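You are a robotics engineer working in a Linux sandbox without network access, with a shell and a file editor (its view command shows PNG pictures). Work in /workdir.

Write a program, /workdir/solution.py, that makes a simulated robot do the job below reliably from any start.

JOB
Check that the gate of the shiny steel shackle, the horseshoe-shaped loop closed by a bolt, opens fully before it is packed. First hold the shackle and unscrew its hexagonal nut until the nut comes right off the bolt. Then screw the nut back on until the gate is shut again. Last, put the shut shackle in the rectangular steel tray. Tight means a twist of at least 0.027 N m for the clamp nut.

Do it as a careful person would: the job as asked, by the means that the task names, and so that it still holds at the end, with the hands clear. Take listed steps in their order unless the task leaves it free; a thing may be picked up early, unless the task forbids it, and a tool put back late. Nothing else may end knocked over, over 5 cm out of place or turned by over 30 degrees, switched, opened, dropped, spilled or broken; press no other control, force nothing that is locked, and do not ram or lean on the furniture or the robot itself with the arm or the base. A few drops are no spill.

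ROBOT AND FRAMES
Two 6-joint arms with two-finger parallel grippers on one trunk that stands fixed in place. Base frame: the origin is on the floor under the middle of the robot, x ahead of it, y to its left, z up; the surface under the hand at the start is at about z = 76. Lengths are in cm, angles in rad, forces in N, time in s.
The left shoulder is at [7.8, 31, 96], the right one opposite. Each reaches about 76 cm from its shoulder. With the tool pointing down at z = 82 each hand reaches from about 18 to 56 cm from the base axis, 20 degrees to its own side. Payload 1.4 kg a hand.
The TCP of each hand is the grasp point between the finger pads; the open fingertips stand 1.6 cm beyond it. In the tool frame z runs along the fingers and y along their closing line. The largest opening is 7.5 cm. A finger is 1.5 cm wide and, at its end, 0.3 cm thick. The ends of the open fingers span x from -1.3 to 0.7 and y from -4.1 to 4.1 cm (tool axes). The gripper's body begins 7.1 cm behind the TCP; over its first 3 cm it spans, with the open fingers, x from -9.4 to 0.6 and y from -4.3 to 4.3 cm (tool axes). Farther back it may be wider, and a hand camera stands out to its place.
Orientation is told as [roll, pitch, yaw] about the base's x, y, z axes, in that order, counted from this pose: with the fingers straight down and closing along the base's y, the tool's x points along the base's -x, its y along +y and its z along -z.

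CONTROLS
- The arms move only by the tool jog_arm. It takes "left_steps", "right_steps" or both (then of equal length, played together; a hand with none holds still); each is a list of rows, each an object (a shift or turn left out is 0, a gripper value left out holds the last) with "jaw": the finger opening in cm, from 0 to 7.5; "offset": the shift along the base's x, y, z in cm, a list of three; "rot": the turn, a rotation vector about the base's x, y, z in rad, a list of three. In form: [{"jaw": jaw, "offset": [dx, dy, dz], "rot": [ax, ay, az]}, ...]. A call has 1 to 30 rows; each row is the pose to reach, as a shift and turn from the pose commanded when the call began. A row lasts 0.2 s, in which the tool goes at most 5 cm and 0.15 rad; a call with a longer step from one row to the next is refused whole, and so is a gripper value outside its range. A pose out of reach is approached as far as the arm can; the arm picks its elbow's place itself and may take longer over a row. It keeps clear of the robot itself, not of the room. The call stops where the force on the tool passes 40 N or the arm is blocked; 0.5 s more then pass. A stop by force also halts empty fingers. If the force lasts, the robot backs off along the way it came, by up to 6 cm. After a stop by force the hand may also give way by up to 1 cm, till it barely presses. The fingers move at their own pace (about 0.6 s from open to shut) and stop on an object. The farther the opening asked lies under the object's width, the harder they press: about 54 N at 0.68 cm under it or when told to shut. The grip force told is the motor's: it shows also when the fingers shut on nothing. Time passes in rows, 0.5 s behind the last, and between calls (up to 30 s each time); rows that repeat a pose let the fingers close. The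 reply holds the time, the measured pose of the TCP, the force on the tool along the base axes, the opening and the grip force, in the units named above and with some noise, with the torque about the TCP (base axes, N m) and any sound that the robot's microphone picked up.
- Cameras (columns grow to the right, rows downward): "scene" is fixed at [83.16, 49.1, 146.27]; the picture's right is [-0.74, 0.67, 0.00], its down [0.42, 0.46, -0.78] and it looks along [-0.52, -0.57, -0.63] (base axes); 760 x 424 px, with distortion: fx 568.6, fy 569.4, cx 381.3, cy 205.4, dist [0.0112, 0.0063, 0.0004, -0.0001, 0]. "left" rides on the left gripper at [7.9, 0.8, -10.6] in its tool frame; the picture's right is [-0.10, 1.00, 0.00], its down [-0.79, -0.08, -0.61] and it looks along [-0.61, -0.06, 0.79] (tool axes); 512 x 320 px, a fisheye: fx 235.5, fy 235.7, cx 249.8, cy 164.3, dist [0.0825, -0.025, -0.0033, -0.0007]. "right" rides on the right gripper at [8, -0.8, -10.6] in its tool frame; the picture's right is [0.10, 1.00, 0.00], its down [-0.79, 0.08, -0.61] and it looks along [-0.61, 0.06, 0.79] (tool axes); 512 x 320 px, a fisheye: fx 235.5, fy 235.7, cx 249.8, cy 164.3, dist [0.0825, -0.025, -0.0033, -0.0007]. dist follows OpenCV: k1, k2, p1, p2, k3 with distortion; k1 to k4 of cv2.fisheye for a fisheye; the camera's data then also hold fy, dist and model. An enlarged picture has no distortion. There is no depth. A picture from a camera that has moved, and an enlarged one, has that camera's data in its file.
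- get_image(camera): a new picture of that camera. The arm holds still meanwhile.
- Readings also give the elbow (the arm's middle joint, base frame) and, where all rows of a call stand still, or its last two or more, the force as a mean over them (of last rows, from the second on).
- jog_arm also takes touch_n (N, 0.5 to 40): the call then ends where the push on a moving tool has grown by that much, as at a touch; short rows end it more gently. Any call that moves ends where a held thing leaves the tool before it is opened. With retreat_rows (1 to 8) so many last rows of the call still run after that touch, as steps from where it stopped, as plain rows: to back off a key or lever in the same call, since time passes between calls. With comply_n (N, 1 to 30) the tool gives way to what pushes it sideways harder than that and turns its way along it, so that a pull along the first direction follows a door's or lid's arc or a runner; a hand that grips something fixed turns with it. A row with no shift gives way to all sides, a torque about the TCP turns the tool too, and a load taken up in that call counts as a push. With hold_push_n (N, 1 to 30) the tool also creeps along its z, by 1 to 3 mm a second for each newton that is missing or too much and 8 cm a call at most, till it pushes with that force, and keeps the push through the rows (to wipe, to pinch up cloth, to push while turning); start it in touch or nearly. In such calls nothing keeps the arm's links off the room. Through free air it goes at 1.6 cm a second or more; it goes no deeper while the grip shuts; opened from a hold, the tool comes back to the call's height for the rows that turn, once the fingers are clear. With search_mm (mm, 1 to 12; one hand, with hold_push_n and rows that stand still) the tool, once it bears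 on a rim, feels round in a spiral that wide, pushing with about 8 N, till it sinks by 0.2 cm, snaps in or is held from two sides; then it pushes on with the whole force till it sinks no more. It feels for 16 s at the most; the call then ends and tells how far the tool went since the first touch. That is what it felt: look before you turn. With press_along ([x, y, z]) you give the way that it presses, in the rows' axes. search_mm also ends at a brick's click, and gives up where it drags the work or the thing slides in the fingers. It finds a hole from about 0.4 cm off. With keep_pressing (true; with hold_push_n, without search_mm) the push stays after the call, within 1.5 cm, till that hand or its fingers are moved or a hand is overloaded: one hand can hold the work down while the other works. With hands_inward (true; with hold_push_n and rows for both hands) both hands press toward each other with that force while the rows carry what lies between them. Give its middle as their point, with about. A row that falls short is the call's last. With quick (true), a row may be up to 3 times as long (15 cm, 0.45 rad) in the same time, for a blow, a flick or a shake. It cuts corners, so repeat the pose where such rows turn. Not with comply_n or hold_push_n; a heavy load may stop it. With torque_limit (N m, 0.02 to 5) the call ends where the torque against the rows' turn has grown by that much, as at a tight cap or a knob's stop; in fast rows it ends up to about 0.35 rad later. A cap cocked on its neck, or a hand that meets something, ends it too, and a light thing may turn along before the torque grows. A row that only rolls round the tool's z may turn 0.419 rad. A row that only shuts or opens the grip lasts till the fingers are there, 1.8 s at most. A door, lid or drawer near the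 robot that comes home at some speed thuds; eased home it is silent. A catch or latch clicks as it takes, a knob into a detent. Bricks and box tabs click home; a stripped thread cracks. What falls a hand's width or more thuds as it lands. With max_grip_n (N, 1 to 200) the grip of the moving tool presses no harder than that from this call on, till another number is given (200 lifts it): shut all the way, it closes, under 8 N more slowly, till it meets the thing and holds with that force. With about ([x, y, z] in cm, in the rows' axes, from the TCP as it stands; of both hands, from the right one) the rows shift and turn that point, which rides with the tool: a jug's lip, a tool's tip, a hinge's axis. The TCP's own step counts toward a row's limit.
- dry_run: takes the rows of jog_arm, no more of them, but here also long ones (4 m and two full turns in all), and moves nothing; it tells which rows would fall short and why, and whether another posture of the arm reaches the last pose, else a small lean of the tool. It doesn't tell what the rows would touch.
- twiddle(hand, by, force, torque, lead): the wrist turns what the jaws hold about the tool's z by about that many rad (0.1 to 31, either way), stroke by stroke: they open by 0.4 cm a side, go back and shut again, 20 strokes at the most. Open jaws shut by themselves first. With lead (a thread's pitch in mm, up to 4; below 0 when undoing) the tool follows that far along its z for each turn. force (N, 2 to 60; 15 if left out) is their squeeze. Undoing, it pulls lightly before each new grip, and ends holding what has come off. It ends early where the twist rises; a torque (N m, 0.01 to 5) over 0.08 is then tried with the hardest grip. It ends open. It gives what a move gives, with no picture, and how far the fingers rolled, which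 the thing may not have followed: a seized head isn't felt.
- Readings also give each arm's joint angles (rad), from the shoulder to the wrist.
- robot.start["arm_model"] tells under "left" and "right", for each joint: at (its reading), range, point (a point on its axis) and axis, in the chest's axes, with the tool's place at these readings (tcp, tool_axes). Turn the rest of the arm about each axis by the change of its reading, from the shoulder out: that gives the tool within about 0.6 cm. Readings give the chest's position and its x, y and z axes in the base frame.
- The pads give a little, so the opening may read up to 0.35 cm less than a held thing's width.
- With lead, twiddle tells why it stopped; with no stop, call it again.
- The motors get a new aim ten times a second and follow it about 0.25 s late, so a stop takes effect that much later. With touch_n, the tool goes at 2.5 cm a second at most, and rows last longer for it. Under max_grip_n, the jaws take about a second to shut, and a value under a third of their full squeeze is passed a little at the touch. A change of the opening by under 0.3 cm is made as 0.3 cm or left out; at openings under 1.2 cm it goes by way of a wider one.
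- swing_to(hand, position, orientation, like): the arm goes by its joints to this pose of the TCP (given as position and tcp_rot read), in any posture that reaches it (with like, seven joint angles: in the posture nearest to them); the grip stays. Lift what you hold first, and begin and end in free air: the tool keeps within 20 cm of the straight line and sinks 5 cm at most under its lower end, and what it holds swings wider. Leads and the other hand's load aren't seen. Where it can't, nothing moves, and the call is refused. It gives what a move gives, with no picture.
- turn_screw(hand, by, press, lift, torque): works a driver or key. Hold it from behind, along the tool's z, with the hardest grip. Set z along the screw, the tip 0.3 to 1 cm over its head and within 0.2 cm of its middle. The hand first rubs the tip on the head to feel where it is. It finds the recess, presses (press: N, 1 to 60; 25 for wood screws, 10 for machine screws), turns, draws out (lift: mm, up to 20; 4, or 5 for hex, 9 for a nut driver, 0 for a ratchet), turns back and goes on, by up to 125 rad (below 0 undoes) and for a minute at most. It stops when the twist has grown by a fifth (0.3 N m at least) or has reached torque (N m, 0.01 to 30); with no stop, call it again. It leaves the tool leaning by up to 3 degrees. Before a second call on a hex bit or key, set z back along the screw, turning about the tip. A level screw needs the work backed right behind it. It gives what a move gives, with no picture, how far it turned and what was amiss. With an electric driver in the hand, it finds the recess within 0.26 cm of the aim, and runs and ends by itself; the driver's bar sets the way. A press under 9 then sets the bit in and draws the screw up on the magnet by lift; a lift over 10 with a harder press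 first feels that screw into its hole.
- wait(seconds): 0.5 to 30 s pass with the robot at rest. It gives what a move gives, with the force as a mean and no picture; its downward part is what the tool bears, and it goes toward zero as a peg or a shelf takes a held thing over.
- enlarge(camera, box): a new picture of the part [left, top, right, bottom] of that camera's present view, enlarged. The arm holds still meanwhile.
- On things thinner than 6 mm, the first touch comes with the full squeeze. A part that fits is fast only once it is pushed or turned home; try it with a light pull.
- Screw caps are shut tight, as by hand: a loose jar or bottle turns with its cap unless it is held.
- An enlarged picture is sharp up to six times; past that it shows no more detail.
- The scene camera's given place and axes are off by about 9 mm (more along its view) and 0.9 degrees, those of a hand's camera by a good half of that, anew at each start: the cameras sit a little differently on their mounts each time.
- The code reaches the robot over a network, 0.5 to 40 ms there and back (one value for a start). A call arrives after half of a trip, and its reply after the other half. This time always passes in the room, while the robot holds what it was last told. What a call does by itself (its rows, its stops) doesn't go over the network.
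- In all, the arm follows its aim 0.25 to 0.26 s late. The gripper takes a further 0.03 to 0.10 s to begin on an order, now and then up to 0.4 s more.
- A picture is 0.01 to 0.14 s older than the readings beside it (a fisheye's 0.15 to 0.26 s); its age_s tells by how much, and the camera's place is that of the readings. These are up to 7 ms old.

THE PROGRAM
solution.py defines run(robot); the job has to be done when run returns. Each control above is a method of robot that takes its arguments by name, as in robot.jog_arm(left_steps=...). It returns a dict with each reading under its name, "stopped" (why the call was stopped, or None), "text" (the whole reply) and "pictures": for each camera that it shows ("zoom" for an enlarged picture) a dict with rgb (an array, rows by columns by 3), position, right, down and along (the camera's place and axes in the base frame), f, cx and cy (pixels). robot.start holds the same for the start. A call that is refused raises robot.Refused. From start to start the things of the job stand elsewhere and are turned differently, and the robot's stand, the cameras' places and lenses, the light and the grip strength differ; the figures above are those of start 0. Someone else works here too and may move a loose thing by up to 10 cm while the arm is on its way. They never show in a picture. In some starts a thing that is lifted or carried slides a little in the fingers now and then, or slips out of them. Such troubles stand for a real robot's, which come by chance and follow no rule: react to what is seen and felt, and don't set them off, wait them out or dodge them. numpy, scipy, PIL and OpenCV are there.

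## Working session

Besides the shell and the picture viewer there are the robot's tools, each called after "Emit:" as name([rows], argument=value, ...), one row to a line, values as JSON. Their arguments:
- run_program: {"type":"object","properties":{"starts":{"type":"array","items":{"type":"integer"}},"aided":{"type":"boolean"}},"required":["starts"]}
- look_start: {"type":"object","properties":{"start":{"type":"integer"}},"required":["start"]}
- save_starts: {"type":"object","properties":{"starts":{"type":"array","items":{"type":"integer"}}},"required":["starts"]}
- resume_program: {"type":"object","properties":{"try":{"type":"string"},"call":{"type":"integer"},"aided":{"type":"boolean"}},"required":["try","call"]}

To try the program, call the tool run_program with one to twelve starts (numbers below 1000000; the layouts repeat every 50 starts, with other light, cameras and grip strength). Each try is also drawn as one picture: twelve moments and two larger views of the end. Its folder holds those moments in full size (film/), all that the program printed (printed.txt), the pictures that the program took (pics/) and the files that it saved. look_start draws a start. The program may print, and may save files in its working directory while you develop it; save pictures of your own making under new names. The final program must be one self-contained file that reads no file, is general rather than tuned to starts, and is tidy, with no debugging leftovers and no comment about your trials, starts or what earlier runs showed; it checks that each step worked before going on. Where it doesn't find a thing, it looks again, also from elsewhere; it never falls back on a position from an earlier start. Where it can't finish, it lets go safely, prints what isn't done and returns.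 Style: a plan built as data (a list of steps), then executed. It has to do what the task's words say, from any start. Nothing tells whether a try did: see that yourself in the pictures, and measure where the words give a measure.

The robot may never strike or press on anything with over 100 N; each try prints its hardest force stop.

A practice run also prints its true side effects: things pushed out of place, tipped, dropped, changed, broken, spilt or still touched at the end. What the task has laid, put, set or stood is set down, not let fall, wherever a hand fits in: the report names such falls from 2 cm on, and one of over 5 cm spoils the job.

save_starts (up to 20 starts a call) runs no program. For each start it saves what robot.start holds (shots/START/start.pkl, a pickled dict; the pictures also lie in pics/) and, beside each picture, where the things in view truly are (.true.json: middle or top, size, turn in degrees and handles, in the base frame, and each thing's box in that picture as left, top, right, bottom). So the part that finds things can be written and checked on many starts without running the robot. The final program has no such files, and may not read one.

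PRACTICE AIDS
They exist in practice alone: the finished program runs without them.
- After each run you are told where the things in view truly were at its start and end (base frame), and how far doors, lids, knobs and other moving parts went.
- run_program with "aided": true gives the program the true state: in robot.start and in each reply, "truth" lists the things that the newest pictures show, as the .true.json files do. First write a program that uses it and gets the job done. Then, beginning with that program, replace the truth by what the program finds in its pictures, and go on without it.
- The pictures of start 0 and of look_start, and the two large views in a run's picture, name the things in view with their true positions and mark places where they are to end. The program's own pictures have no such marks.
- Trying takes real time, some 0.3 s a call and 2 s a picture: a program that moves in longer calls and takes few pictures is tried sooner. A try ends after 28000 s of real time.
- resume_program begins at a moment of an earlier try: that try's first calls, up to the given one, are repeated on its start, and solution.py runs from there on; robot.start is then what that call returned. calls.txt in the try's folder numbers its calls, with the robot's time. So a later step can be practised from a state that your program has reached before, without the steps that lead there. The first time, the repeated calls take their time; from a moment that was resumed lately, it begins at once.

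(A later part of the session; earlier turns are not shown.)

Emit:
run_program(starts=[0,2,3,4,5,6,7,8,9,10,11,12])

```text
start 0: the program ran to its end; ended at 56 s after 58 calls; force stops 0; side effects: gate clamp is still touched; gate clamp does not stay where it was left; picture: runs/026_start0/film.png
truly, at the start (base frame, cm): gate clamp middle [53.5, 6.1, 77.4], turned 0.0 degrees; steel tray middle [36.2, -14.1, 78.0], turned 22.0 degrees; rusty plate middle [43.4, -40.9, 76.1], turned -135.0 degrees; scrap plate middle [49.8, -34.4, 76.1], turned -135.0 degrees; angle iron middle [55.9, -28.8, 77.7], turned 126.0 degrees; clamp nut middle [50.2, 3.9, 77.6], turned 0.0 degrees; stone chip middle [59.4, -26.8, 76.8], turned -104.0 degrees; stone chip middle [61.0, -23.5, 76.7], turned -78.0 degrees; stone chip middle [62.0, -29.8, 76.5], turned -125.0 degrees; stone chip middle [63.7, -23.8, 76.4], turned -62.0 degrees; stone chip middle [63.9, -27.3, 76.3], turned -29.0 degrees; cement flake middle [59.6, -38.4, 76.2], turned -46.0 degrees
truly, at the end (base frame, cm): gate clamp middle [52.9, 3.9, 86.5], turned -38.0 degrees; steel tray middle [36.2, -14.1, 78.0], turned 22.0 degrees; clamp nut middle [49.1, 4.5, 87.5], turned -38.0 degrees; stone chip middle [72.0, -14.2, 76.4], turned 155.0 degrees; stone chip middle [67.3, -18.6, 76.3], turned -170.0 degrees; stone chip middle [61.0, -23.5, 76.7], turned -78.0 degrees; stone chip middle [63.7, -23.8, 76.4], turned -62.0 degrees; stone chip middle [59.4, -26.8, 76.8], turned -104.0 degrees; stone chip middle [67.8, -24.3, 76.3], turned -85.0 degrees; stone chip middle [72.8, -21.2, 76.2], turned -117.0 degrees; stone chip middle [63.9, -27.3, 76.3], turned -29.0 degrees; angle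 iron middle [55.9, -28.8, 77.7], turned 126.0 degrees; stone chip middle [66.9, -27.4, 76.3], turned -46.0 degrees; stone chip middle [62.0, -29.8, 76.5], turned -125.0 degrees; stone chip middle [65.0, -31.7, 76.4], turned -41.0 degrees; wire end middle [72.3, -29.2, 76.1], turned 16.0 degrees
the tray.
[1 0.0] STEP find the shackle
[3 0.0]   #1 find_shackle/look_round/spot_shackle 50 0.77 d [-0.204  0.019 -0.209  0.002 -0.004  0.01 ]
[3 0.0]   #2 find_shackle/look_round/spot_shackle 50 0.75 d [-0.214  0.006  0.248  0.001  0.004 -0.01 ]
Done: find the shackle.
[3 0.0] STEP find how the hand cameras sit
[8 7.5]   MOUNT 0.78 [ 0.082  0.41  -0.577  0.004  0.004 -0.005]
[13 12.2]   MOUNT 0.79 [-0.168 -0.249 -0.351  0.004  0.002  0.001]
Done: find how the hand cameras sit.
[13 12.2] STEP take hold of the shackle
[19 18.3]   #3 take_hold 110 0.77 d [-0.96  -1.962  0.541 -0.064 -0.03   0.015]
[24 22.7]   #4 take_hold 110 0.78 d [-0.206  0.099 -0.072  0.     0.003 -0.002]
[29 27.4]   #5 take_hold 50 0.76 d [-0.013  0.38  -0.168  0.001  0.001  0.009]
[34 31.3]   #6 take_hold 50 0.77 d [ 0.06   0.057  0.119  0.    -0.001 -0.004]
[37 35.4]   #7 take_hold/check_hold 50 0.81 d [ 0.016 -0.026  0.045 -0.004 -0.002 -0.005]
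[37 35.4]   HELD [ 0.062 -0.004  0.106 -0.004 -0.003 -0.008] 5.63 53.6
Done: take hold of the shackle.
[37 35.4] STEP bring the free hand to the nut
[38 35.4]   #8 bring_hands_together/check_hold 50 0.81 d [ 0.001 -0.002 -0.001  0.    -0.     0.   ]
[38 35.4]   HELD [ 0.063 -0.005  0.106 -0.004 -0.003 -0.008] 5.63 53.6
[41 38.8]   #9 bring_hands_together/check_hold 50 0.80 d [-0.003  0.    -0.     0.    -0.     0.   ]
[41 38.8]   HELD [ 0.06  -0.004  0.107 -0.003 -0.004 -0.008] 5.63 54.4
[45 45.1]   #10 bring_hands_together/sight 110 0.71 d [-0.15   1.064 -0.367  0.027  0.03   0.019]
[45 45.1]      bearing [  0.413 -10.967   0.511]
[47 46.9]   #11 bring_hands_together/sight 110 0.75 d [ 0.02  -0.05   0.057 -0.001  0.     0.   ]
[47 46.9]      bearing [ 0.149 -6.851  0.499]
[52 51.0]   #12 bring_hands_together/centre/sight 50 0.75 d [ 0.157 -0.064 -0.018  0.001  0.004  0.002]
[52 51.0]      bearing [ 0.116 -5.767  0.503]
Done: bring the free hand to the nut.
[52 51.0] STEP unscrew the nut
[54 54.8]   #13 unscrew/turn_nut/grip_nut/centre/sight 50 0.59 d [-0.171  0.153 -0.     0.003 -0.002 -0.002]
[54 54.8]      bearing [ 0.146 -4.013  2.141]
[56 55.7]   #14 unscrew/turn_nut/grip_nut/centre/sight 50 0.56 d [-0.056 -0.103 -0.113 -0.001  0.001 -0.004]
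[57 55.7]   #15 unscrew/turn_nut/grip_nut/centre/sight 110 0.59 d [-0.038 -0.082 -0.122 -0.001  0.001 -0.004]
[57 55.7]      bearing [ 0.011 -3.895  2.137]
[58 55.7]   #16 NUT 0.29 [ 0.005 -2.678  0.014 -0.     0.007  0.   ]
Could not unscrew the nut: the nut does not show on the bolt.
real 62 cpu 7

start 2: the program ran to its end; ended at 92 s after 80 calls; force stops 0; side effects: gate clamp is still touched; picture: runs/026_start2/film.png
truly, at the start (base frame, cm): gate clamp middle [57.1, 2.6, 77.4], turned 0.0 degrees; steel tray middle [40.0, -14.9, 78.0], turned -113.0 degrees; rusty plate middle [46.9, -44.4, 76.1], turned -135.0 degrees; scrap plate middle [53.3, -38.0, 76.1], turned -135.0 degrees; angle iron middle [59.4, -32.4, 77.7], turned 126.0 degrees; clamp nut middle [53.8, 0.4, 77.6], turned 0.0 degrees; stone chip middle [63.0, -30.4, 76.8], turned -104.0 degrees; stone chip middle [64.6, -27.0, 76.7], turned -78.0 degrees; stone chip middle [65.5, -33.4, 76.5], turned -125.0 degrees; stone chip middle [67.2, -27.3, 76.4], turned -62.0 degrees; stone chip middle [67.4, -30.8, 76.3], turned -29.0 degrees; stone chip middle [68.6, -35.3, 76.4], turned -41.0 degrees; cement flake middle [59.8, -49.2, 76.1], turned -5.0 degrees; stone chip middle [70.9, -22.1, 76.3], turned -170.0 degrees; stone chip middle [70.4, -30.9, 76.3], turned -46.0 degrees; cement flake middle [58.4, -51.3, 76.2], turned -32.0 degrees
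truly, at the end (base frame, cm): gate clamp middle [55.6, 1.0, 87.1], turned -40.0 degrees; steel tray middle [40.0, -14.9, 78.0], turned -113.0 degrees; clamp nut middle [51.7, 1.7, 88.0], turned 140.0 degrees; stone chip middle [75.5, -17.8, 76.4], turned 155.0 degrees; stone chip middle [70.9, -22.1, 76.3], turned -170.0 degrees; stone chip middle [64.6, -27.0, 76.7], turned -78.0 degrees; stone chip middle [67.2, -27.3, 76.4], turned -62.0 degrees; stone chip middle [87.2, 0.0, 76.3], turned 24.0 degrees; stone chip middle [63.0, -30.4, 76.8], turned -104.0 degrees; sheet offcut middle [88.7, 3.5, 76.1], turned -135.0 degrees; stone chip middle [71.4, -27.8, 76.3], turned -85.0 degrees; stone chip middle [76.4, -24.8, 76.2], turned -117.0 degrees; stone chip middle [89.7, -0.9, 76.4], turned -77.0 degrees; stone chip middle [67.4, -30.8, 76.3], turned -29.0 degrees; angle iron middle [59.4, -32.4, 77.7], turned 126.0 degrees; stone chip middle [70.4, -30.9, 76.3], turned -46.0 degrees
hold 110 0.36 d [ 1.825 -2.077  0.615 -0.032 -0.041 -0.051]
[20 18.6]   #4 take_hold 170 0.78 d [ 2.234 -2.324 -0.05   0.124  0.105  0.194]
[23 28.5]   #5 take_hold 110 0.74 d [-0.181  0.02  -0.199  0.002  0.     0.002]
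[28 33.5]   #6 take_hold 50 0.75 d [ 0.079  0.116  0.133 -0.001 -0.003  0.002]
[31 36.2]   #7 take_hold 50 0.80 d [-0.089 -0.043 -0.104 -0.     0.002 -0.001]
[34 40.3]   #8 take_hold/check_hold 50 0.81 d [ 0.047 -0.043  0.119 -0.001 -0.003  0.005]
[34 40.3]   HELD [-0.015 -0.003  0.023  0.     0.003  0.005] 5.62 52.0
Done: take hold of the shackle.
[34 40.3] STEP bring the free hand to the nut
[35 40.3]   #9 bring_hands_together/check_hold 50 0.82 d [ 0.001 -0.001 -0.002  0.     0.     0.   ]
[35 40.3]   HELD [-0.014 -0.004  0.021  0.     0.003  0.006] 5.62 52.0
[40 46.7]   #10 bring_hands_together/check_hold 50 0.81 d [-0.004  0.001  0.     0.    -0.     0.   ]
[40 46.7]   HELD [-0.018 -0.003  0.022  0.     0.003  0.006] 5.62 51.8
[43 51.9]   #11 bring_hands_together/sight 110 0.75 d [-0.835  0.124  1.108  0.053  0.043  0.003]
[43 51.9]      bearing [ 1.164 -9.991  0.512]
[45 53.8]   #12 bring_hands_together/sight 110 0.77 d [ 0.001 -0.032 -0.106 -0.001  0.001  0.001]
[45 53.8]      bearing [ 0.52  -6.812  0.499]
[50 58.0]   #13 bring_hands_together/centre/sight 50 0.75 d [ 0.176 -0.08   0.014  0.002 -0.001  0.   ]
[50 58.0]      bearing [ 0.119 -5.701  0.501]
Done: bring the free hand to the nut.
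[50 58.0] STEP unscrew the nut
[55 64.5]   #14 unscrew/turn_nut/grip_nut/centre/sight 50 0.62 d [-0.138 -0.028  0.011  0.002 -0.001  0.003]
[55 64.5]      bearing [ 0.517 -4.221  2.152]
[60 68.1]   #15 unscrew/turn_nut/grip_nut/centre/sight 50 0.60 d [ 0.087 -0.049  0.029  0.001 -0.003 -0.001]
[60 68.1]      bearing [ 0.271 -3.724  2.138]
[65 71.2]   #16 unscrew/turn_nut/grip_nut/centre/sight 50 0.58 d [ 0.131 -0.024 -0.038  0.001  0.002 -0.001]
[65 71.2]      bearing [ 0.299 -3.805  2.139]
[70 74.2]   #17 unscrew/turn_nut/grip_nut/centre/sight 50 0.58 d [ 0.088 -0.021 -0.005 -0.001 -0.001  0.001]
[70 74.2]      bearing [ 0.162 -3.789  2.136]
[71 74.2]   #18 NUT 0.41 [ 0.    -2.622 -0.004  0.    -0.024  0.001]
[73 82.3] TURNED False -2.697 1.58 5.62
[79 92.3]   #19 unscrew/turn_nut/grip_nut/centre/sight 50 0.58 d [-0.026  0.031 -0.069 -0.    -0.004 -0.002]
[79 92.3]      bearing [ 0.12  -3.766  2.137]
[80 92.3]   #20 NUT 0.35 [ 0.    -2.695 -0.003  0.    -0.018  0.001]
Could not unscrew the nut: the nut does not show on the bolt.
real 102 cpu 14

start 3: the program ran to its end; ended at 12 s after 13 calls; force stops 0; side effects: none; picture: runs/026_start3/film.png
truly, at the start (base frame, cm): gate clamp middle [60.6, 6.1, 77.4], turned 0.0 degrees; steel tray middle [38.4, -21.3, 78.0], turned -126.0 degrees; rusty plate middle [50.4, -40.9, 76.1], turned -135.0 degrees; clamp nut middle [57.3, 3.9, 77.6], turned 0.0 degrees; scrap plate middle [56.9, -34.4, 76.1], turned -135.0 degrees; angle iron middle [62.9, -28.8, 77.7], turned 126.0 degrees; stone chip middle [66.5, -26.8, 76.8], turned -104.0 degrees
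truly, at the end (base frame, cm): gate clamp middle [60.6, 6.1, 77.4], turned 0.0 degrees; steel tray middle [38.4, -21.3, 78.0], turned -126.0 degrees; clamp nut middle [57.3, 3.9, 77.6], turned 0.0 degrees; angle iron middle [62.9, -28.8, 77.7], turned 126.0 degrees; scrap plate middle [56.9, -34.4, 76.1], turned -135.0 degrees; rusty plate middle [50.4, -40.9, 76.1], turned -135.0 degrees; stone chip middle [66.5, -26.8, 76.8], turned -104.0 degrees; stone chip middle [68.1, -23.5, 76.7], turned -78.0 degrees; stone chip middle [70.7, -23.8, 76.4], turned -62.0 degrees; stone chip middle [69.0, -29.8, 76.5], turned -125.0 degrees; stone chip middle [71.0, -27.3, 76.3], turned -29.0 degrees; stone chip middle [74.4, -18.6, 76.3], turned -170.0 degrees; cement flake middle [66.6, -38.4, 76.2], turned -46.0 degrees
[0 0.0] STEP find the tray
[1 0.0]   #0 TRAY 0.77 [ 35.462 -24.647  72.547  -0.005   0.052   0.922]
Done: find the tray.
[1 0.0] STEP find the shackle
[3 0.0]   #1 find_shackle/look_round/spot_shackle 50 0.75 d [-0.144 -0.312 -0.672 -0.01  -0.001  0.012]
[3 0.0]   #2 find_shackle/look_round/spot_shackle 50 0.72 d [-0.138  0.311  0.673 -0.01   0.004 -0.013]
Done: find the shackle.
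[3 0.0] STEP find how the hand cameras sit
[8 6.7]   MOUNT 0.74 [ 0.163  0.551  0.258 -0.001 -0.004 -0.004]
[13 11.5]   MOUNT 0.77 [-0.157  0.249 -0.146  0.001  0.004 -0.002]
Done: find how the hand cameras sit.
[13 11.5] STEP take hold of the shackle
Could not take hold of the shackle: the left arm cannot reach [59.  6. 93.].
real 13 cpu 2

start 4: the program ran to its end; ended at 72 s after 68 calls; force stops 0; side effects: gate clamp is still touched; picture: runs/026_start4/film.png
truly, at the start (base frame, cm): gate clamp middle [53.5, 6.1, 77.4], turned 0.0 degrees; steel tray middle [33.9, -15.8, 78.0], turned -177.0 degrees; clamp nut middle [50.2, 3.9, 77.6], turned 0.0 degrees; angle iron middle [55.9, -28.8, 77.7], turned 126.0 degrees; scrap plate middle [49.8, -34.4, 76.1], turned -135.0 degrees; rusty plate middle [43.4, -40.9, 76.1], turned -135.0 degrees; stone chip middle [59.4, -26.8, 76.8], turned -104.0 degrees; stone chip middle [61.0, -23.5, 76.7], turned -78.0 degrees; stone chip middle [63.7, -23.8, 76.4], turned -62.0 degrees; stone chip middle [62.0, -29.8, 76.5], turned -125.0 degrees; stone chip middle [63.9, -27.3, 76.3], turned -29.0 degrees; stone chip middle [67.3, -18.6, 76.3], turned -170.0 degrees; stone chip middle [65.0, -31.7, 76.4], turned -41.0 degrees; stone chip middle [66.9, -27.4, 76.3], turned -46.0 degrees; stone chip middle [67.8, -24.3, 76.3], turned -85.0 degrees
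truly, at the end (base frame, cm): gate clamp middle [52.9, 3.9, 86.7], turned -38.0 degrees; steel tray middle [33.9, -15.8, 78.0], turned -177.0 degrees; clamp nut middle [49.1, 4.5, 87.8], turned 143.0 degrees; stone chip middle [72.0, -14.2, 76.4], turned 155.0 degrees; stone chip middle [67.3, -18.6, 76.3], turned -170.0 degrees; stone chip middle [61.0, -23.5, 76.7], turned -78.0 degrees; stone chip middle [63.7, -23.8, 76.4], turned -62.0 degrees; stone chip middle [83.7, 3.5, 76.3], turned 24.0 degrees; stone chip middle [59.4, -26.8, 76.8], turned -104.0 degrees; sheet offcut middle [85.2, 7.1, 76.1], turned -135.0 degrees; stone chip middle [67.8, -24.3, 76.3], turned -85.0 degrees; stone chip middle [86.2, 2.7, 76.4], turned -77.0 degrees; stone chip middle [63.9, -27.3, 76.3], turned -29.0 degrees; angle iron middle [55.9, -28.8, 77.7], turned 126.0 degrees; stone chip middle [66.9, -27.4, 76.3], turned -46.0 degrees; stone chip middle [62.0, -29.8, 76.5], turned -125.0 degrees
#2 find_shackle/look_round/spot_shackle 50 0.70 d [ 0.375  0.578 -0.779  0.01  -0.002 -0.011]
Done: find the shackle.
[3 0.0] STEP find how the hand cameras sit
[8 6.2]   MOUNT 0.78 [ 0.043 -0.079  0.053  0.002  0.002 -0.003]
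[13 10.3]   MOUNT 0.76 [-0.108  0.21   0.11   0.     0.    -0.007]
Done: find how the hand cameras sit.
[13 10.3] STEP take hold of the shackle
[19 16.0]   #3 take_hold 110 0.74 d [ 1.276 -2.136  0.754 -0.055 -0.053  0.007]
[24 20.4]   #4 take_hold 110 0.74 d [-0.118  0.075 -0.08  -0.001 -0.005  0.002]
[29 24.9]   #5 take_hold 50 0.74 d [-0.099  0.142 -0.041  0.001  0.004  0.001]
[32 27.1]   #6 take_hold 50 0.77 d [-0.049  0.006 -0.075 -0.001 -0.001 -0.001]
[35 30.6]   #7 take_hold/check_hold 50 0.79 d [-0.054 -0.004 -0.041 -0.001 -0.003 -0.008]
[35 30.6]   HELD [-0.087 -0.004 -0.101 -0.001 -0.002 -0.008] 5.61 50.2
Done: take hold of the shackle.
[35 30.6] STEP bring the free hand to the nut
[36 30.6]   #8 bring_hands_together/check_hold 50 0.79 d [-0.001  0.     0.001 -0.     0.    -0.   ]
[36 30.6]   HELD [-0.089 -0.005 -0.101 -0.001 -0.002 -0.008] 5.61 50.2
[40 35.0]   #9 bring_hands_together/check_hold 50 0.77 d [-0.002  0.     0.001  0.    -0.     0.   ]
[40 35.0]   HELD [-0.091 -0.003 -0.1   -0.    -0.002 -0.008] 5.61 50.1
[44 41.3]   #10 bring_hands_together/sight 110 0.76 d [-0.708  0.324  1.462  0.046  0.033  0.021]
[44 41.3]      bearing [  1.429 -10.3     0.509]
[46 43.2]   #11 bring_hands_together/sight 110 0.75 d [-0.037  0.049 -0.051  0.003  0.002  0.001]
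[46 43.2]      bearing [ 0.426 -6.871  0.496]
[50 46.6]   #12 bring_hands_together/centre/sight 50 0.77 d [-0.016 -0.069 -0.161 -0.004 -0.001 -0.001]
[50 46.6]      bearing [ 0.172 -5.682  0.502]
Done: bring the free hand to the nut.
[50 46.6] STEP unscrew the nut
[55 52.6]   #13 unscrew/turn_nut/grip_nut/centre/sight 50 0.60 d [ 0.075 -0.255  0.017  0.003 -0.    -0.002]
[55 52.6]      bearing [ 0.011 -3.696  2.139]
[56 52.6]   #14 NUT 0.39 [-0.    -2.617 -0.004  0.    -0.023  0.001]
[58 60.4] TURNED False -2.692 1.56 5.61
[64 70.0]   #15 unscrew/turn_nut/grip_nut/centre/sight 50 0.61 d [ 0.079  0.021 -0.036  0.001 -0.    -0.001]
[64 70.0]      bearing [ 0.152 -4.039  2.142]
[67 71.5]   #16 unscrew/turn_nut/grip_nut/centre/sight 50 0.60 d [ 0.029 -0.022  0.042  0.002  0.001  0.   ]
[67 71.5]      bearing [ 0.054 -3.831  2.141]
[68 71.5]   #17 NUT 0.32 [-0.011 -2.704 -0.017  0.     1.027  0.   ]
Could not unscrew the nut: the nut does not show on the bolt.
real 73 cpu 7

start 5: the program ran to its end; ended at 130 s after 112 calls; force stops 0; side effects: gate clamp is still touched; picture: runs/026_start5/film.png
truly, at the start (base frame, cm): gate clamp middle [57.1, 16.7, 77.4], turned 0.0 degrees; steel tray middle [42.9, -3.1, 78.0], turned -39.0 degrees; rusty plate middle [46.9, -30.3, 76.1], turned -135.0 degrees; scrap plate middle [53.3, -23.8, 76.1], turned -135.0 degrees; angle iron middle [59.4, -18.2, 77.7], turned 126.0 degrees; stone chip middle [63.0, -16.2, 76.8], turned -104.0 degrees; stone chip middle [64.6, -12.9, 76.7], turned -78.0 degrees
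truly, at the end (base frame, cm): gate clamp middle [51.6, 10.4, 87.1], turned -31.0 degrees; steel tray middle [42.9, -3.1, 78.0], turned -39.0 degrees; clamp nut middle [47.6, 10.5, 88.1], turned 139.0 degrees; stone chip middle [70.9, -8.0, 76.3], turned -170.0 degrees; stone chip middle [64.6, -12.9, 76.7], turned -78.0 degrees; stone chip middle [75.5, -3.6, 76.4], turned 155.0 degrees; stone chip middle [67.2, -13.2, 76.4], turned -62.0 degrees; stone chip middle [63.0, -16.2, 76.8], turned -104.0 degrees; angle iron middle [59.4, -18.2, 77.7], turned 126.0 degrees; stone chip middle [71.4, -13.7, 76.3], turned -85.0 degrees; stone chip middle [67.4, -16.7, 76.3], turned -29.0 degrees; stone chip middle [76.4, -10.6, 76.2], turned -117.0 degrees; stone chip middle [65.5, -19.2, 76.5], turned -125.0 degrees; stone chip middle [70.4, -16.8, 76.3], turned -46.0 degrees; scrap plate middle [53.3, -23.8, 76.1], turned -135.0 degrees; stone chip middle [68.6, -21.1, 76.4], turned -41.0 degrees
 [-0.394  0.236  1.202  0.035 -0.04  -0.03 ]
[47 48.1]      bearing [  1.459 -10.26    0.48 ]
[49 50.0]   #11 bring_hands_together/sight 110 0.74 d [ 0.002 -0.017 -0.039 -0.     0.003 -0.005]
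[49 50.0]      bearing [ 0.193 -6.9    0.5  ]
[54 54.2]   #12 bring_hands_together/centre/sight 50 0.78 d [-0.028 -0.072  0.07   0.002 -0.003  0.005]
[54 54.2]      bearing [ 0.192 -5.635  0.505]
Done: bring the free hand to the nut.
[54 54.2] STEP unscrew the nut
[58 59.6]   #13 unscrew/turn_nut/grip_nut/centre/sight 50 0.61 d [-0.056 -0.025 -0.197  0.001  0.002 -0.003]
[58 59.6]      bearing [ 0.221 -3.885  2.14 ]
[62 62.0]   #14 unscrew/turn_nut/grip_nut/centre/sight 50 0.60 d [-0.007  0.015  0.039 -0.001  0.002 -0.   ]
[62 62.0]      bearing [ 0.063 -3.913  2.14 ]
[63 62.0]   #15 NUT 0.39 [ 0.    -2.618 -0.002  0.    -0.022  0.001]
[65 70.0] TURNED False -2.693 1.55 5.61
[71 80.5]   #16 unscrew/turn_nut/grip_nut/centre/sight 50 0.63 d [ 0.106 -0.065 -0.002  0.003 -0.004 -0.002]
[71 80.5]      bearing [ 0.187 -3.982  2.142]
[76 83.7]   #17 unscrew/turn_nut/grip_nut/centre/sight 50 0.61 d [-0.159  0.006  0.124  0.001 -0.     0.   ]
[76 83.7]      bearing [ 0.17  -3.792  2.144]
[81 86.8]   #18 unscrew/turn_nut/grip_nut/centre/sight 50 0.62 d [ 0.023 -0.003 -0.068 -0.002 -0.    -0.002]
[81 86.8]      bearing [ 0.028 -3.906  2.139]
[82 86.8]   #19 NUT 0.36 [-0.003 -2.637 -0.005  0.     0.052  0.001]
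[84 94.7] TURNED False -2.711 1.58 5.61
[90 104.5]   #20 unscrew/turn_nut/grip_nut/centre/sight 50 0.60 d [-0.16   0.102 -0.056  0.    -0.001  0.005]
[90 104.5]      bearing [ 0.116 -4.06   2.141]
[93 106.2]   #21 unscrew/turn_nut/grip_nut/centre/sight 50 0.61 d [-0.055  0.01   0.034  0.002  0.     0.002]
[93 106.2]      bearing [ 0.075 -3.878  2.145]
[94 106.2]   #22 NUT 0.39 [ 0.002 -2.762  0.002  0.     0.117  0.001]
[96 114.3] TURNED False -2.837 1.58 5.61
[101 124.0]   #23 unscrew/turn_nut/grip_nut/centre/sight 50 0.58 d [ 0.205  0.071 -0.055 -0.003  0.002 -0.002]
[101 124.0]      bearing [ 0.191 -3.972  2.14 ]
[106 127.1]   #24 unscrew/turn_nut/grip_nut/centre/sight 50 0.58 d [ 0.162 -0.069  0.001 -0.     0.    -0.005]
[106 127.1]      bearing [ 0.188 -3.777  2.136]
[111 130.2]   #25 unscrew/turn_nut/grip_nut/centre/sight 50 0.60 d [ 0.003 -0.04   0.202  0.008 -0.001  0.001]
[111 130.2]      bearing [ 0.048 -3.781  2.143]
[112 130.2]   #26 NUT 0.12 [-0.    -2.64   0.     0.     0.305 -0.   ]
Could not unscrew the nut: the nut does not show on the bolt.
real 127 cpu 8

start 6: the program ran to its end; ended at 737 s after 536 calls; force stops 0; side effects: none; picture: runs/026_start6/film.png
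truly, at the start (base frame, cm): gate clamp middle [60.6, 13.2, 77.4], turned 0.0 degrees; steel tray middle [39.7, -10.5, 78.0], turned -2.0 degrees; clamp nut middle [57.3, 11.0, 77.6], turned 0.0 degrees; rusty plate middle [50.4, -33.8, 76.1], turned -135.0 degrees; scrap plate middle [56.9, -27.4, 76.1], turned -135.0 degrees; angle iron middle [62.9, -21.8, 77.7], turned 126.0 degrees
truly, at the end (base frame, cm): gate clamp middle [38.4, -10.8, 77.8], turned -50.0 degrees; steel tray middle [39.7, -10.5, 78.0], turned -2.0 degrees; rusty plate middle [50.4, -33.8, 76.1], turned -135.0 degrees; polish tin middle [25.5, -59.4, 77.4], turned -135.0 degrees; cement flake middle [54.1, -44.1, 76.2], turned -16.0 degrees; clamp nut middle [34.6, -9.6, 78.0], turned -50.0 degrees; scrap plate middle [56.9, -27.4, 76.1], turned -135.0 degrees; wax tin middle [32.2, -67.5, 77.7], turned -135.0 degrees; gear wheel middle [52.4, -62.4, 80.0], turned -135.0 degrees; angle iron middle [62.9, -21.8, 77.7], turned 126.0 degrees; stone chip middle [67.6, -36.1, 76.4], turned -112.0 degrees; wire offcut middle [65.2, -57.6, 77.6], turned -137.0 degrees; square bar middle [67.2, -53.9, 76.7], turned -135.0 degrees; stone chip middle [71.3, -36.6, 76.4], turned -36.0 degrees
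truly, parts that move: pliers handle turns from 0 (shut) to 32 (open) degrees: 0 at the start, 0 to 0 on the way, 0 at the end
he amount asked; the commanded pose is now the measured one']
[482 683.3] TURNED True -2.633 1.56 5.62
Done: screw the nut down.
[482 683.3] STEP tighten the nut
[487 687.7]   #141 tighten/turn_nut/grip_nut/centre/sight 50 0.74 d [ 0.066 -0.135 -0.113 -0.    -0.003  0.003]
[487 687.7]      bearing [ 0.34  -3.816 -0.698]
[492 690.7]   #142 tighten/turn_nut/grip_nut/centre/sight 50 0.75 d [-0.015  0.034 -0.083 -0.001  0.002 -0.   ]
[492 690.7]      bearing [ 0.521 -3.957 -0.7  ]
[497 693.6]   #143 tighten/turn_nut/grip_nut/centre/sight 50 0.78 d [ 0.042  0.02   0.113  0.    -0.001 -0.004]
[497 693.6]      bearing [ 0.2   -3.877 -0.704]
[501 695.9]   #144 tighten/turn_nut/grip_nut/centre/sight 50 0.76 d [ 0.007  0.018 -0.159 -0.002  0.001  0.002]
[501 695.9]      bearing [ 0.159 -3.884 -0.698]
[502 695.9]   #145 NUT 0.51 [ 0.001 -2.633 -0.001 -0.001  0.737 -0.001]
[504 698.7]    >> ['stopped in row 3 (right hand): the torque grew by the amount asked; the commanded pose is now the measured one']
[504 698.7] TURNED True -2.632 1.55 5.62
[505 698.7]   #146 tighten/sight 50 0.77 d [ 0.136 -0.058  0.086  0.002  0.002 -0.006]
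[505 698.7]      bearing [ 0.057 -3.902 -0.658]
[507 700.1]   #147 tighten/sight 50 0.81 d [ 0.048 -0.004 -0.1   -0.     0.001  0.004]
[507 700.1]      bearing [ 0.083 -3.885 -0.576]
[508 700.1]   #148 NUT 0.59 [ 0.003 -2.611  0.003 -0.001  0.772 -0.001]
[510 701.1]   #149 tighten/sight 50 0.80 d [ 0.007  0.029  0.02  -0.001 -0.002 -0.001]
[510 701.1]      bearing [ 0.208 -3.958 -0.557]
[511 701.1]   #150 NUT 0.53 [ 0.004 -2.614  0.003 -0.001  0.759 -0.001]
Done: tighten the nut.
[511 701.1] STEP take the free hand away
Done: take the free hand away.
[513 707.9] STEP find the tray
[514 707.9]   #151 TRAY 0.69 [ 36.992 -10.729  74.864   0.057  -0.005   3.103]
Done: find the tray.
[514 707.9] STEP lay the shackle in the tray
[516 709.4]   #152 lay_in_tray/check_hold 50 0.80 d [-0.014  0.007 -0.013 -0.001 -0.003 -0.002]
[516 709.4]   HELD [ 0.045 -0.005  0.146 -0.001 -0.026 -0.012] 5.62 59.2
[518 712.8]   #153 TRAY 0.69 [ 35.81  -10.395  73.831   0.078   0.001   3.106]
[519 712.8]   #154 lay_in_tray/check_hold 50 0.78 d [ 0.    -0.001 -0.002  0.     0.     0.   ]
[519 712.8]   HELD [ 0.045 -0.005  0.143 -0.001 -0.025 -0.011] 5.62 58.9
Done: lay the shackle in the tray.
[534 731.6] STEP see that it lies in the tray
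[535 731.6]   #155 confirm 110 0.64 d [ 0.268  0.008 -0.281  0.002 -0.056 -0.002]
Done: see that it lies in the tray.
real 744 cpu 66

start 7: the program ran to its end; ended at 83 s after 92 calls; force stops 0; side effects: gate clamp is still touched; picture: runs/026_start7/film.png
truly, at the start (base frame, cm): gate clamp middle [53.5, 6.1, 77.4], turned 0.0 degrees; steel tray middle [35.4, -13.1, 78.0], turned -84.0 degrees; rusty plate middle [43.4, -40.9, 76.1], turned -135.0 degrees; scrap plate middle [49.8, -34.4, 76.1], turned -135.0 degrees; clamp nut middle [50.2, 3.9, 77.6], turned 0.0 degrees; angle iron middle [55.9, -28.8, 77.7], turned 126.0 degrees; stone chip middle [59.4, -26.8, 76.8], turned -104.0 degrees; stone chip middle [61.0, -23.5, 76.7], turned -78.0 degrees; stone chip middle [62.0, -29.8, 76.5], turned -125.0 degrees; cement flake middle [59.6, -38.4, 76.2], turned -46.0 degrees; stone chip middle [67.3, -18.6, 76.3], turned -170.0 degrees
truly, at the end (base frame, cm): gate clamp middle [53.4, 4.8, 86.7], turned -37.0 degrees; steel tray middle [35.4, -13.1, 78.0], turned -84.0 degrees; clamp nut middle [49.5, 5.3, 87.5], turned 146.0 degrees; stone chip middle [72.0, -14.2, 76.4], turned 155.0 degrees; stone chip middle [61.0, -23.5, 76.7], turned -78.0 degrees; sheet offcut middle [85.2, 7.1, 76.1], turned -135.0 degrees; stone chip middle [59.4, -26.8, 76.8], turned -104.0 degrees; angle iron middle [55.9, -28.8, 77.7], turned 126.0 degrees; stone chip middle [62.0, -29.8, 76.5], turned -125.0 degrees; scrap plate middle [49.8, -34.4, 76.1], turned -135.0 degrees; pliers handle middle [86.1, -21.3, 76.6], turned to 0.0 degrees (shut 0.0, open 32.0); cement flake middle [59.6, -38.4, 76.2], turned -46.0 degrees
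truly, parts that move: pliers handle turns from 0 (shut) to 32 (open) degrees: 0 at the start, 0 to 0 on the way, 0 at the end
79 d [-0.008 -0.036  0.077 -0.001  0.     0.001]
[35 30.9]   #7 take_hold 50 0.78 d [-0.026 -0.014 -0.051  0.    -0.001 -0.001]
[38 35.2]   #8 take_hold/check_hold 50 0.77 d [ 0.024 -0.014 -0.211 -0.003 -0.008  0.01 ]
[38 35.2]   HELD [ 0.097 -0.002 -0.023 -0.003 -0.01   0.01 ] 5.61 54.7
Done: take hold of the shackle.
[38 35.2] STEP bring the free hand to the nut
[39 35.2]   #9 bring_hands_together/check_hold 50 0.78 d [-0.001 -0.001 -0.001 -0.    -0.    -0.   ]
[39 35.2]   HELD [ 0.096 -0.004 -0.024 -0.003 -0.01   0.01 ] 5.61 54.7
[44 40.0]   #10 bring_hands_together/check_hold 50 0.76 d [-0.001  0.001  0.     0.     0.     0.   ]
[44 40.0]   HELD [ 0.096 -0.002 -0.024 -0.003 -0.009  0.01 ] 5.61 55.0
[48 46.3]   #11 bring_hands_together/sight 110 0.71 d [-0.642 -0.324  2.513  0.098  0.012 -0.062]
[48 46.3]      bearing [ 2.01  -9.922  0.467]
[50 48.1]   #12 bring_hands_together/sight 110 0.73 d [-0.27  -0.086  0.099  0.009  0.008  0.001]
[50 48.1]      bearing [ 0.271 -6.577  0.492]
[55 52.1]   #13 bring_hands_together/centre/sight 50 0.76 d [ 0.05  -0.134 -0.044 -0.004  0.001 -0.001]
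[55 52.1]      bearing [ 0.294 -5.64   0.502]
[57 53.0]   #14 bring_hands_together/centre/sight 50 0.76 d [ 0.173  0.022 -0.012  0.001  0.001 -0.003]
[57 53.0]      bearing [ 0.186 -5.777  0.499]
Done: bring the free hand to the nut.
[57 53.0] STEP unscrew the nut
[62 59.5]   #15 unscrew/turn_nut/grip_nut/centre/sight 50 0.62 d [-0.035 -0.126  0.012  0.008 -0.006  0.003]
[62 59.5]      bearing [ 0.048 -4.158  2.141]
[67 62.4]   #16 unscrew/turn_nut/grip_nut/centre/sight 50 0.67 d [-0.075 -0.056 -0.248 -0.007  0.001  0.002]
[67 62.4]      bearing [ 0.326 -3.835  2.14 ]
[72 65.4]   #17 unscrew/turn_nut/grip_nut/centre/sight 50 0.60 d [ 0.039 -0.038  0.105  0.001 -0.001 -0.002]
[72 65.4]      bearing [ 0.178 -3.789  2.141]
[77 68.3]   #18 unscrew/turn_nut/grip_nut/centre/sight 50 0.61 d [-0.048  0.038  0.067  0.001 -0.     0.004]
[77 68.3]      bearing [ 0.189 -3.92   2.138]
[82 71.3]   #19 unscrew/turn_nut/grip_nut/centre/sight 50 0.65 d [ 0.037  0.016 -0.137 -0.001  0.    -0.003]
[82 71.3]      bearing [ 0.256 -3.886  2.138]
[87 74.2]   #20 unscrew/turn_nut/grip_nut/centre/sight 50 0.61 d [ 0.013  0.002 -0.012  0.002  0.001  0.002]
[87 74.2]      bearing [ 0.072 -3.911  2.141]
[88 74.2]   #21 NUT 0.42 [ 0.005 -2.623  0.004 -0.    -0.018  0.001]
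[90 82.0] TURNED False -2.698 1.58 5.61
Could not unscrew the nut: row 1 steps farther than a row can; nothing moved.
real 88 cpu 7

start 8: the program ran to its end; ended at 12 s after 13 calls; force stops 0; side effects: none; picture: runs/026_start8/film.png
truly, at the start (base frame, cm): gate clamp middle [60.6, 13.2, 77.4], turned 0.0 degrees; steel tray middle [41.8, -6.2, 78.0], turned 89.0 degrees; rusty plate middle [50.4, -33.8, 76.1], turned -135.0 degrees; clamp nut middle [57.3, 11.0, 77.6], turned 0.0 degrees; scrap plate middle [56.9, -27.4, 76.1], turned -135.0 degrees; angle iron middle [62.9, -21.8, 77.7], turned 126.0 degrees
truly, at the end (base frame, cm): gate clamp middle [60.6, 13.2, 77.4], turned 0.0 degrees; steel tray middle [41.8, -6.2, 78.0], turned 89.0 degrees; clamp nut middle [57.3, 11.0, 77.6], turned 0.0 degrees; rusty plate middle [50.4, -33.8, 76.1], turned -135.0 degrees; scrap plate middle [56.9, -27.4, 76.1], turned -135.0 degrees; angle iron middle [62.9, -21.8, 77.7], turned 126.0 degrees; stone chip middle [66.5, -19.8, 76.8], turned -104.0 degrees; stone chip middle [68.1, -16.4, 76.7], turned -78.0 degrees; stone chip middle [69.0, -22.8, 76.5], turned -125.0 degrees; stone chip middle [70.7, -16.7, 76.4], turned -62.0 degrees; stone chip middle [71.0, -20.2, 76.3], turned -29.0 degrees; cement flake middle [66.6, -31.3, 76.2], turned -46.0 degrees; cement flake middle [63.3, -38.6, 76.1], turned -5.0 degrees; stone chip middle [72.1, -24.7, 76.4], turned -41.0 degrees; cement flake middle [61.9, -40.7, 76.2], turned -32.0 degrees; stone chip middle [73.9, -20.3, 76.3], turned -46.0 degrees
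[0 0.0] STEP find the tray
[1 0.0]   #0 TRAY 0.74 [41.827 -7.294 76.285  0.003  0.032  1.582]
Done: find the tray.
[1 0.0] STEP find the shackle
[3 0.0]   #1 find_shackle/look_round/spot_shackle 50 0.78 d [ 0.337  0.898  1.183 -0.007  0.008  0.019]
[3 0.0]   #2 find_shackle/look_round/spot_shackle 50 0.76 d [ 0.333 -0.887 -1.168 -0.008 -0.007 -0.019]
Done: find the shackle.
[3 0.0] STEP find how the hand cameras sit
[8 7.0]   MOUNT 0.62 [ 0.09  -0.763  1.868  0.007 -0.002  0.002]
[13 11.7]   MOUNT 0.74 [-0.188  0.325  0.354 -0.005  0.004  0.005]
Done: find how the hand cameras sit.
[13 11.7] STEP take hold of the shackle
Could not take hold of the shackle: the left arm cannot reach [61. 13. 93.].
real 14 cpu 2

start 9: the program ran to its end; ended at 12 s after 13 calls; force stops 0; side effects: none; picture: runs/026_start9/film.png
truly, at the start (base frame, cm): gate clamp middle [57.1, 2.6, 77.4], turned 0.0 degrees; steel tray middle [40.0, -19.7, 78.0], turned 138.0 degrees; clamp nut middle [53.8, 0.4, 77.6], turned 0.0 degrees; rusty plate middle [46.9, -44.4, 76.1], turned -135.0 degrees; scrap plate middle [53.3, -38.0, 76.1], turned -135.0 degrees; angle iron middle [59.4, -32.4, 77.7], turned 126.0 degrees; stone chip middle [63.0, -30.4, 76.8], turned -104.0 degrees; stone chip middle [64.6, -27.0, 76.7], turned -78.0 degrees
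truly, at the end (base frame, cm): gate clamp middle [57.1, 2.6, 77.4], turned 0.0 degrees; steel tray middle [40.0, -19.7, 78.0], turned 138.0 degrees; clamp nut middle [53.8, 0.4, 77.6], turned 0.0 degrees; angle iron middle [59.4, -32.4, 77.7], turned 126.0 degrees; scrap plate middle [53.3, -38.0, 76.1], turned -135.0 degrees; stone chip middle [64.6, -27.0, 76.7], turned -78.0 degrees; stone chip middle [63.0, -30.4, 76.8], turned -104.0 degrees; rusty plate middle [46.9, -44.4, 76.1], turned -135.0 degrees; stone chip middle [65.5, -33.4, 76.5], turned -125.0 degrees; stone chip middle [70.9, -22.1, 76.3], turned -170.0 degrees; cement flake middle [63.1, -41.9, 76.2], turned -46.0 degrees; stone chip middle [75.5, -17.7, 76.4], turned 155.0 degrees
[0 0.0] STEP find the tray
[1 0.0]   #0 TRAY 0.74 [ 40.621 -18.657  74.313   0.006   0.002   2.4  ]
Done: find the tray.
[1 0.0] STEP find the shackle
[3 0.0]   #1 find_shackle/look_round/spot_shackle 50 0.72 d [-0.156 -0.023 -0.427  0.009 -0.015 -0.006]
[3 0.0]   #2 find_shackle/look_round/spot_shackle 50 0.68 d [-0.131  0.022  0.391  0.01   0.017  0.005]
Done: find the shackle.
[3 0.0] STEP find how the hand cameras sit
[8 7.4]   MOUNT 0.74 [ 0.189  0.627  0.42   0.004  0.002 -0.001]
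[13 11.6]   MOUNT 0.75 [-0.037 -0.408  0.201 -0.008  0.002  0.002]
Done: find how the hand cameras sit.
[13 11.6] STEP take hold of the shackle
Could not take hold of the shackle: the left arm cannot reach [59.  4. 93.].
real 12 cpu 2

start 10: the program ran to its end; ended at 630 s after 415 calls; force stops 0; side effects: gate clamp is still touched; picture: runs/026_start10/film.png
truly, at the start (base frame, cm): gate clamp middle [57.1, 9.6, 77.4], turned 0.0 degrees; steel tray middle [43.5, -12.2, 78.0], turned 54.0 degrees; rusty plate middle [46.9, -37.3, 76.1], turned -135.0 degrees; scrap plate middle [53.3, -30.9, 76.1], turned -135.0 degrees; angle iron middle [59.4, -25.3, 77.7], turned 126.0 degrees; clamp nut middle [53.8, 7.5, 77.6], turned 0.0 degrees; stone chip middle [63.0, -23.3, 76.8], turned -104.0 degrees; stone chip middle [64.6, -19.9, 76.7], turned -78.0 degrees; stone chip middle [65.5, -26.3, 76.5], turned -125.0 degrees; stone chip middle [67.2, -20.2, 76.4], turned -62.0 degrees
truly, at the end (base frame, cm): gate clamp middle [54.0, 7.2, 87.7], turned -35.0 degrees; steel tray middle [43.5, -12.2, 78.0], turned 54.0 degrees; clamp nut middle [50.2, 7.6, 88.6], turned -41.0 degrees; rusty plate middle [46.9, -37.3, 76.1], turned -135.0 degrees; stone chip middle [75.5, -10.7, 76.4], turned 155.0 degrees; stone chip middle [70.9, -15.0, 76.3], turned -170.0 degrees; stone chip middle [64.6, -19.9, 76.7], turned -78.0 degrees; stone chip middle [67.2, -20.2, 76.4], turned -62.0 degrees; scrap plate middle [53.3, -30.9, 76.1], turned -135.0 degrees; stone chip middle [63.0, -23.3, 76.8], turned -104.0 degrees; stone chip middle [71.4, -20.7, 76.3], turned -85.0 degrees; stone chip middle [76.4, -17.7, 76.2], turned -117.0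 degrees; cement flake middle [56.2, -49.6, 76.2], turned 3.0 degrees; angle iron middle [59.4, -25.3, 77.7], turned 126.0 degrees; cement flake middle [58.4, -44.2, 76.2], turned -32.0 degrees; polish tin middle [21.9, -62.9, 77.4], turned -135.0 degrees
    0.982 -0.001]
[373 590.6] TURNED False -2.636 1.55 5.62
[379 600.5]   #91 run_nut_down/turn_nut/grip_nut/centre/sight 50 0.74 d [-0.25   0.044  0.133  0.001 -0.003  0.001]
[379 600.5]      bearing [ 0.333 -3.955 -0.998]
[381 601.3]   #92 run_nut_down/turn_nut/grip_nut/centre/sight 50 0.72 d [-0.16   0.028  0.025  0.     0.     0.002]
[381 601.3]      bearing [ 0.117 -3.909 -0.999]
[382 601.3]   #93 NUT 0.44 [ 0.004 -2.547  0.009 -0.     0.953 -0.001]
[384 605.0]    >> ['stopped in row 6 (right hand): the torque grew by the amount asked; the commanded pose is now the measured one']
[384 605.0] TURNED True -2.538 1.55 5.62
Done: screw the nut down.
[384 605.0] STEP tighten the nut
[390 609.0]   #94 tighten/turn_nut/grip_nut/centre/sight 50 0.82 d [ 0.217 -0.13  -0.18  -0.004 -0.001 -0.008]
[390 609.0]      bearing [ 0.247 -3.777 -0.7  ]
[395 612.1]   #95 tighten/turn_nut/grip_nut/centre/sight 50 0.82 d [-0.056 -0.033  0.136  0.001  0.001 -0.   ]
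[395 612.1]      bearing [ 0.318 -3.83  -0.698]
[400 615.1]   #96 tighten/turn_nut/grip_nut/centre/sight 50 0.82 d [ 0.106 -0.014 -0.014 -0.001 -0.001  0.001]
[400 615.1]      bearing [ 0.159 -3.905 -0.702]
[401 615.1]   #97 NUT 0.49 [ 0.005 -2.628  0.002 -0.     0.156 -0.001]
[403 618.9]    >> ['stopped in row 4 (right hand): the torque grew by the amount asked; the commanded pose is now the measured one']
[403 618.9] TURNED True -2.626 1.55 5.62
[404 618.9]   #98 tighten/sight 50 0.83 d [ 0.065 -0.048 -0.084  0.001  0.002 -0.003]
[404 618.9]      bearing [ 0.061 -3.914 -0.627]
[406 620.3]   #99 tighten/sight 50 0.86 d [ 0.095 -0.001 -0.053 -0.002  0.005 -0.002]
[406 620.3]      bearing [ 0.061 -3.904 -0.547]
[407 620.3]   #100 NUT 0.51 [ 0.003 -2.619  0.003 -0.001  0.216 -0.001]
[409 621.6]   #101 tighten/sight 50 0.86 d [-0.098  0.007  0.058 -0.    -0.003  0.002]
[409 621.6]      bearing [ 0.271 -3.967 -0.518]
[410 621.6]   #102 NUT 0.49 [-0.    -2.631 -0.001 -0.001  0.19   0.   ]
Done: tighten the nut.
[410 621.6] STEP take the free hand away
Done: take the free hand away.
[412 628.2] STEP find the tray
[413 628.2]   #103 TRAY 0.78 [ 42.456 -12.346  72.852   0.005   0.005   0.961]
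Done: find the tray.
[413 628.2] STEP lay the shackle in the tray
[415 629.9]   #104 lay_in_tray/check_hold 50 0.78 d [-0.003  0.004 -0.064 -0.    -0.012 -0.001]
[415 629.9]   HELD [-0.067  0.001 -0.036 -0.001 -0.036  0.013] 5.62 57.6
Could not lay the shackle in the tray: the left arm cannot reach [ 45. -12.  90.].
real 597 cpu 17

start 11: the program ran to its end; ended at 10 s after 13 calls; force stops 0; side effects: none; picture: runs/026_start11/film.png
truly, at the start (base frame, cm): gate clamp middle [64.1, 9.7, 77.4], turned 0.0 degrees; steel tray middle [45.6, -8.8, 78.0], turned 107.0 degrees; rusty plate middle [54.0, -37.3, 76.1], turned -135.0 degrees; clamp nut middle [60.8, 7.5, 77.6], turned 0.0 degrees; scrap plate middle [60.4, -30.9, 76.1], turned -135.0 degrees; angle iron middle [66.5, -25.3, 77.7], turned 126.0 degrees
truly, at the end (base frame, cm): gate clamp middle [64.1, 9.7, 77.4], turned 0.0 degrees; steel tray middle [45.6, -8.8, 78.0], turned 107.0 degrees; clamp nut middle [60.8, 7.5, 77.6], turned 0.0 degrees; rusty plate middle [54.0, -37.3, 76.1], turned -135.0 degrees; scrap plate middle [60.4, -30.9, 76.1], turned -135.0 degrees; angle iron middle [66.5, -25.3, 77.7], turned 126.0 degrees; stone chip middle [70.0, -23.3, 76.8], turned -104.0 degrees; stone chip middle [71.7, -19.9, 76.7], turned -78.0 degrees; stone chip middle [72.6, -26.3, 76.5], turned -125.0 degrees; stone chip middle [74.3, -20.2, 76.4], turned -62.0 degrees; stone chip middle [74.5, -23.7, 76.3], turned -29.0 degrees; cement flake middle [70.2, -34.9, 76.2], turned -46.0 degrees
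[0 0.0] STEP find the tray
[1 0.0]   #0 TRAY 0.66 [ 46.502 -11.527  75.857   0.003   0.023   1.896]
Done: find the tray.
[1 0.0] STEP find the shackle
[3 0.0]   #1 find_shackle/look_round/spot_shackle 50 0.75 d [-0.644  0.054 -0.772 -0.014 -0.002  0.014]
[3 0.0]   #2 find_shackle/look_round/spot_shackle 50 0.68 d [-0.643 -0.055  0.773 -0.014  0.002 -0.014]
Done: find the shackle.
[3 0.0] STEP find how the hand cameras sit
[8 5.3]   MOUNT 0.75 [ 0.429  0.082  0.295  0.006 -0.002 -0.002]
[12 10.0]    >> ["right hand out of reach, approached as far as the arm can: row 1 (row 1: the arm can't take that pose from this posture; short by 0.0 cm and 0.052 rad)"]
[13 10.0]   MOUNT 0.72 [ 0.008 -0.289  0.227  0.009  0.004  0.002]
Done: find how the hand cameras sit.
[13 10.0] STEP take hold of the shackle
Could not take hold of the shackle: the left arm cannot reach [65.  8. 93.].
real 12 cpu 2

start 12: the program ran to its end; ended at 33 s after 42 calls; force stops 0; side effects: none; picture: runs/026_start12/film.png
truly, at the start (base frame, cm): gate clamp middle [57.1, 9.6, 77.4], turned 0.0 degrees; steel tray middle [41.8, -8.7, 78.0], turned 115.0 degrees; clamp nut middle [53.8, 7.4, 77.6], turned 0.0 degrees; rusty plate middle [46.9, -37.3, 76.1], turned -135.0 degrees; scrap plate middle [53.3, -30.9, 76.1], turned -135.0 degrees; angle iron middle [59.4, -25.3, 77.7], turned 126.0 degrees; stone chip middle [63.0, -23.3, 76.8], turned -104.0 degrees; stone chip middle [64.6, -20.0, 76.7], turned -78.0 degrees; stone chip middle [67.2, -20.2, 76.4], turned -62.0 degrees; stone chip middle [65.5, -26.3, 76.5], turned -125.0 degrees; stone chip middle [67.4, -23.7, 76.3], turned -29.0 degrees
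truly, at the end (base frame, cm): gate clamp middle [57.1, 9.6, 77.4], turned 0.0 degrees; steel tray middle [41.8, -8.7, 78.0], turned 115.0 degrees; clamp nut middle [53.8, 7.4, 77.6], turned 0.0 degrees; stone chip middle [75.5, -10.7, 76.4], turned 155.0 degrees; stone chip middle [70.9, -15.1, 76.3], turned -170.0 degrees; stone chip middle [64.6, -20.0, 76.7], turned -78.0 degrees; stone chip middle [67.2, -20.2, 76.4], turned -62.0 degrees; stone chip middle [71.4, -20.7, 76.3], turned -85.0 degrees; angle iron middle [59.4, -25.3, 77.7], turned 126.0 degrees; stone chip middle [63.0, -23.3, 76.8], turned -104.0 degrees; scrap plate middle [53.3, -30.9, 76.1], turned -135.0 degrees; rusty plate middle [46.9, -37.3, 76.1], turned -135.0 degrees; stone chip middle [67.4, -23.7, 76.3], turned -29.0 degrees; stone chip middle [70.4, -23.8, 76.3], turned -46.0 degrees; stone chip middle [65.5, -26.3, 76.5], turned -125.0 degrees; cement flake middle [70.0, -27.1, 76.2], turned -83.0 degrees
[0 0.0] STEP find the tray
[1 0.0]   #0 TRAY 0.68 [ 39.7   -10.514  74.876   0.027   0.027   2.031]
Done: find the tray.
[1 0.0] STEP find the shackle
[3 0.0]   #1 find_shackle/look_round/spot_shackle 50 0.79 d [-0.163  0.014 -0.031 -0.003  0.003  0.019]
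[3 0.0]   #2 find_shackle/look_round/spot_shackle 50 0.74 d [-0.147 -0.016  0.017 -0.002 -0.002 -0.02 ]
Done: find the shackle.
[3 0.0] STEP find how the hand cameras sit
[8 5.6]   MOUNT 0.75 [ 0.26  -0.028  0.919  0.013 -0.003  0.   ]
[13 9.5]   MOUNT 0.74 [-0.264  0.241 -0.118  0.001 -0.009 -0.008]
Done: find how the hand cameras sit.
[13 9.5] STEP take hold of the shackle
[17 14.1]   #3 take_hold 110 0.71 d [ 1.345 -0.722  1.3   -0.059 -0.1   -0.026]
[22 18.5]   #4 take_hold 110 0.82 d [-0.21   0.508 -0.04   0.002  0.     0.003]
[27 23.0]   #5 take_hold 50 0.81 d [-0.113  0.01  -0.114  0.001 -0.002 -0.003]
[32 26.5]   #6 take_hold 50 0.84 d [-0.133  0.168 -0.024 -0.     0.002  0.001]
[37 29.5]   #7 take_hold 50 0.83 d [ 0.051 -0.008  0.067  0.001 -0.001  0.001]
[42 32.5]   #8 take_hold 50 0.83 d [ 0.011 -0.019 -0.084  0.     0.    -0.   ]
Could not take hold of the shackle: the hand does not come to rest round the ring.
real 32 cpu 4
```

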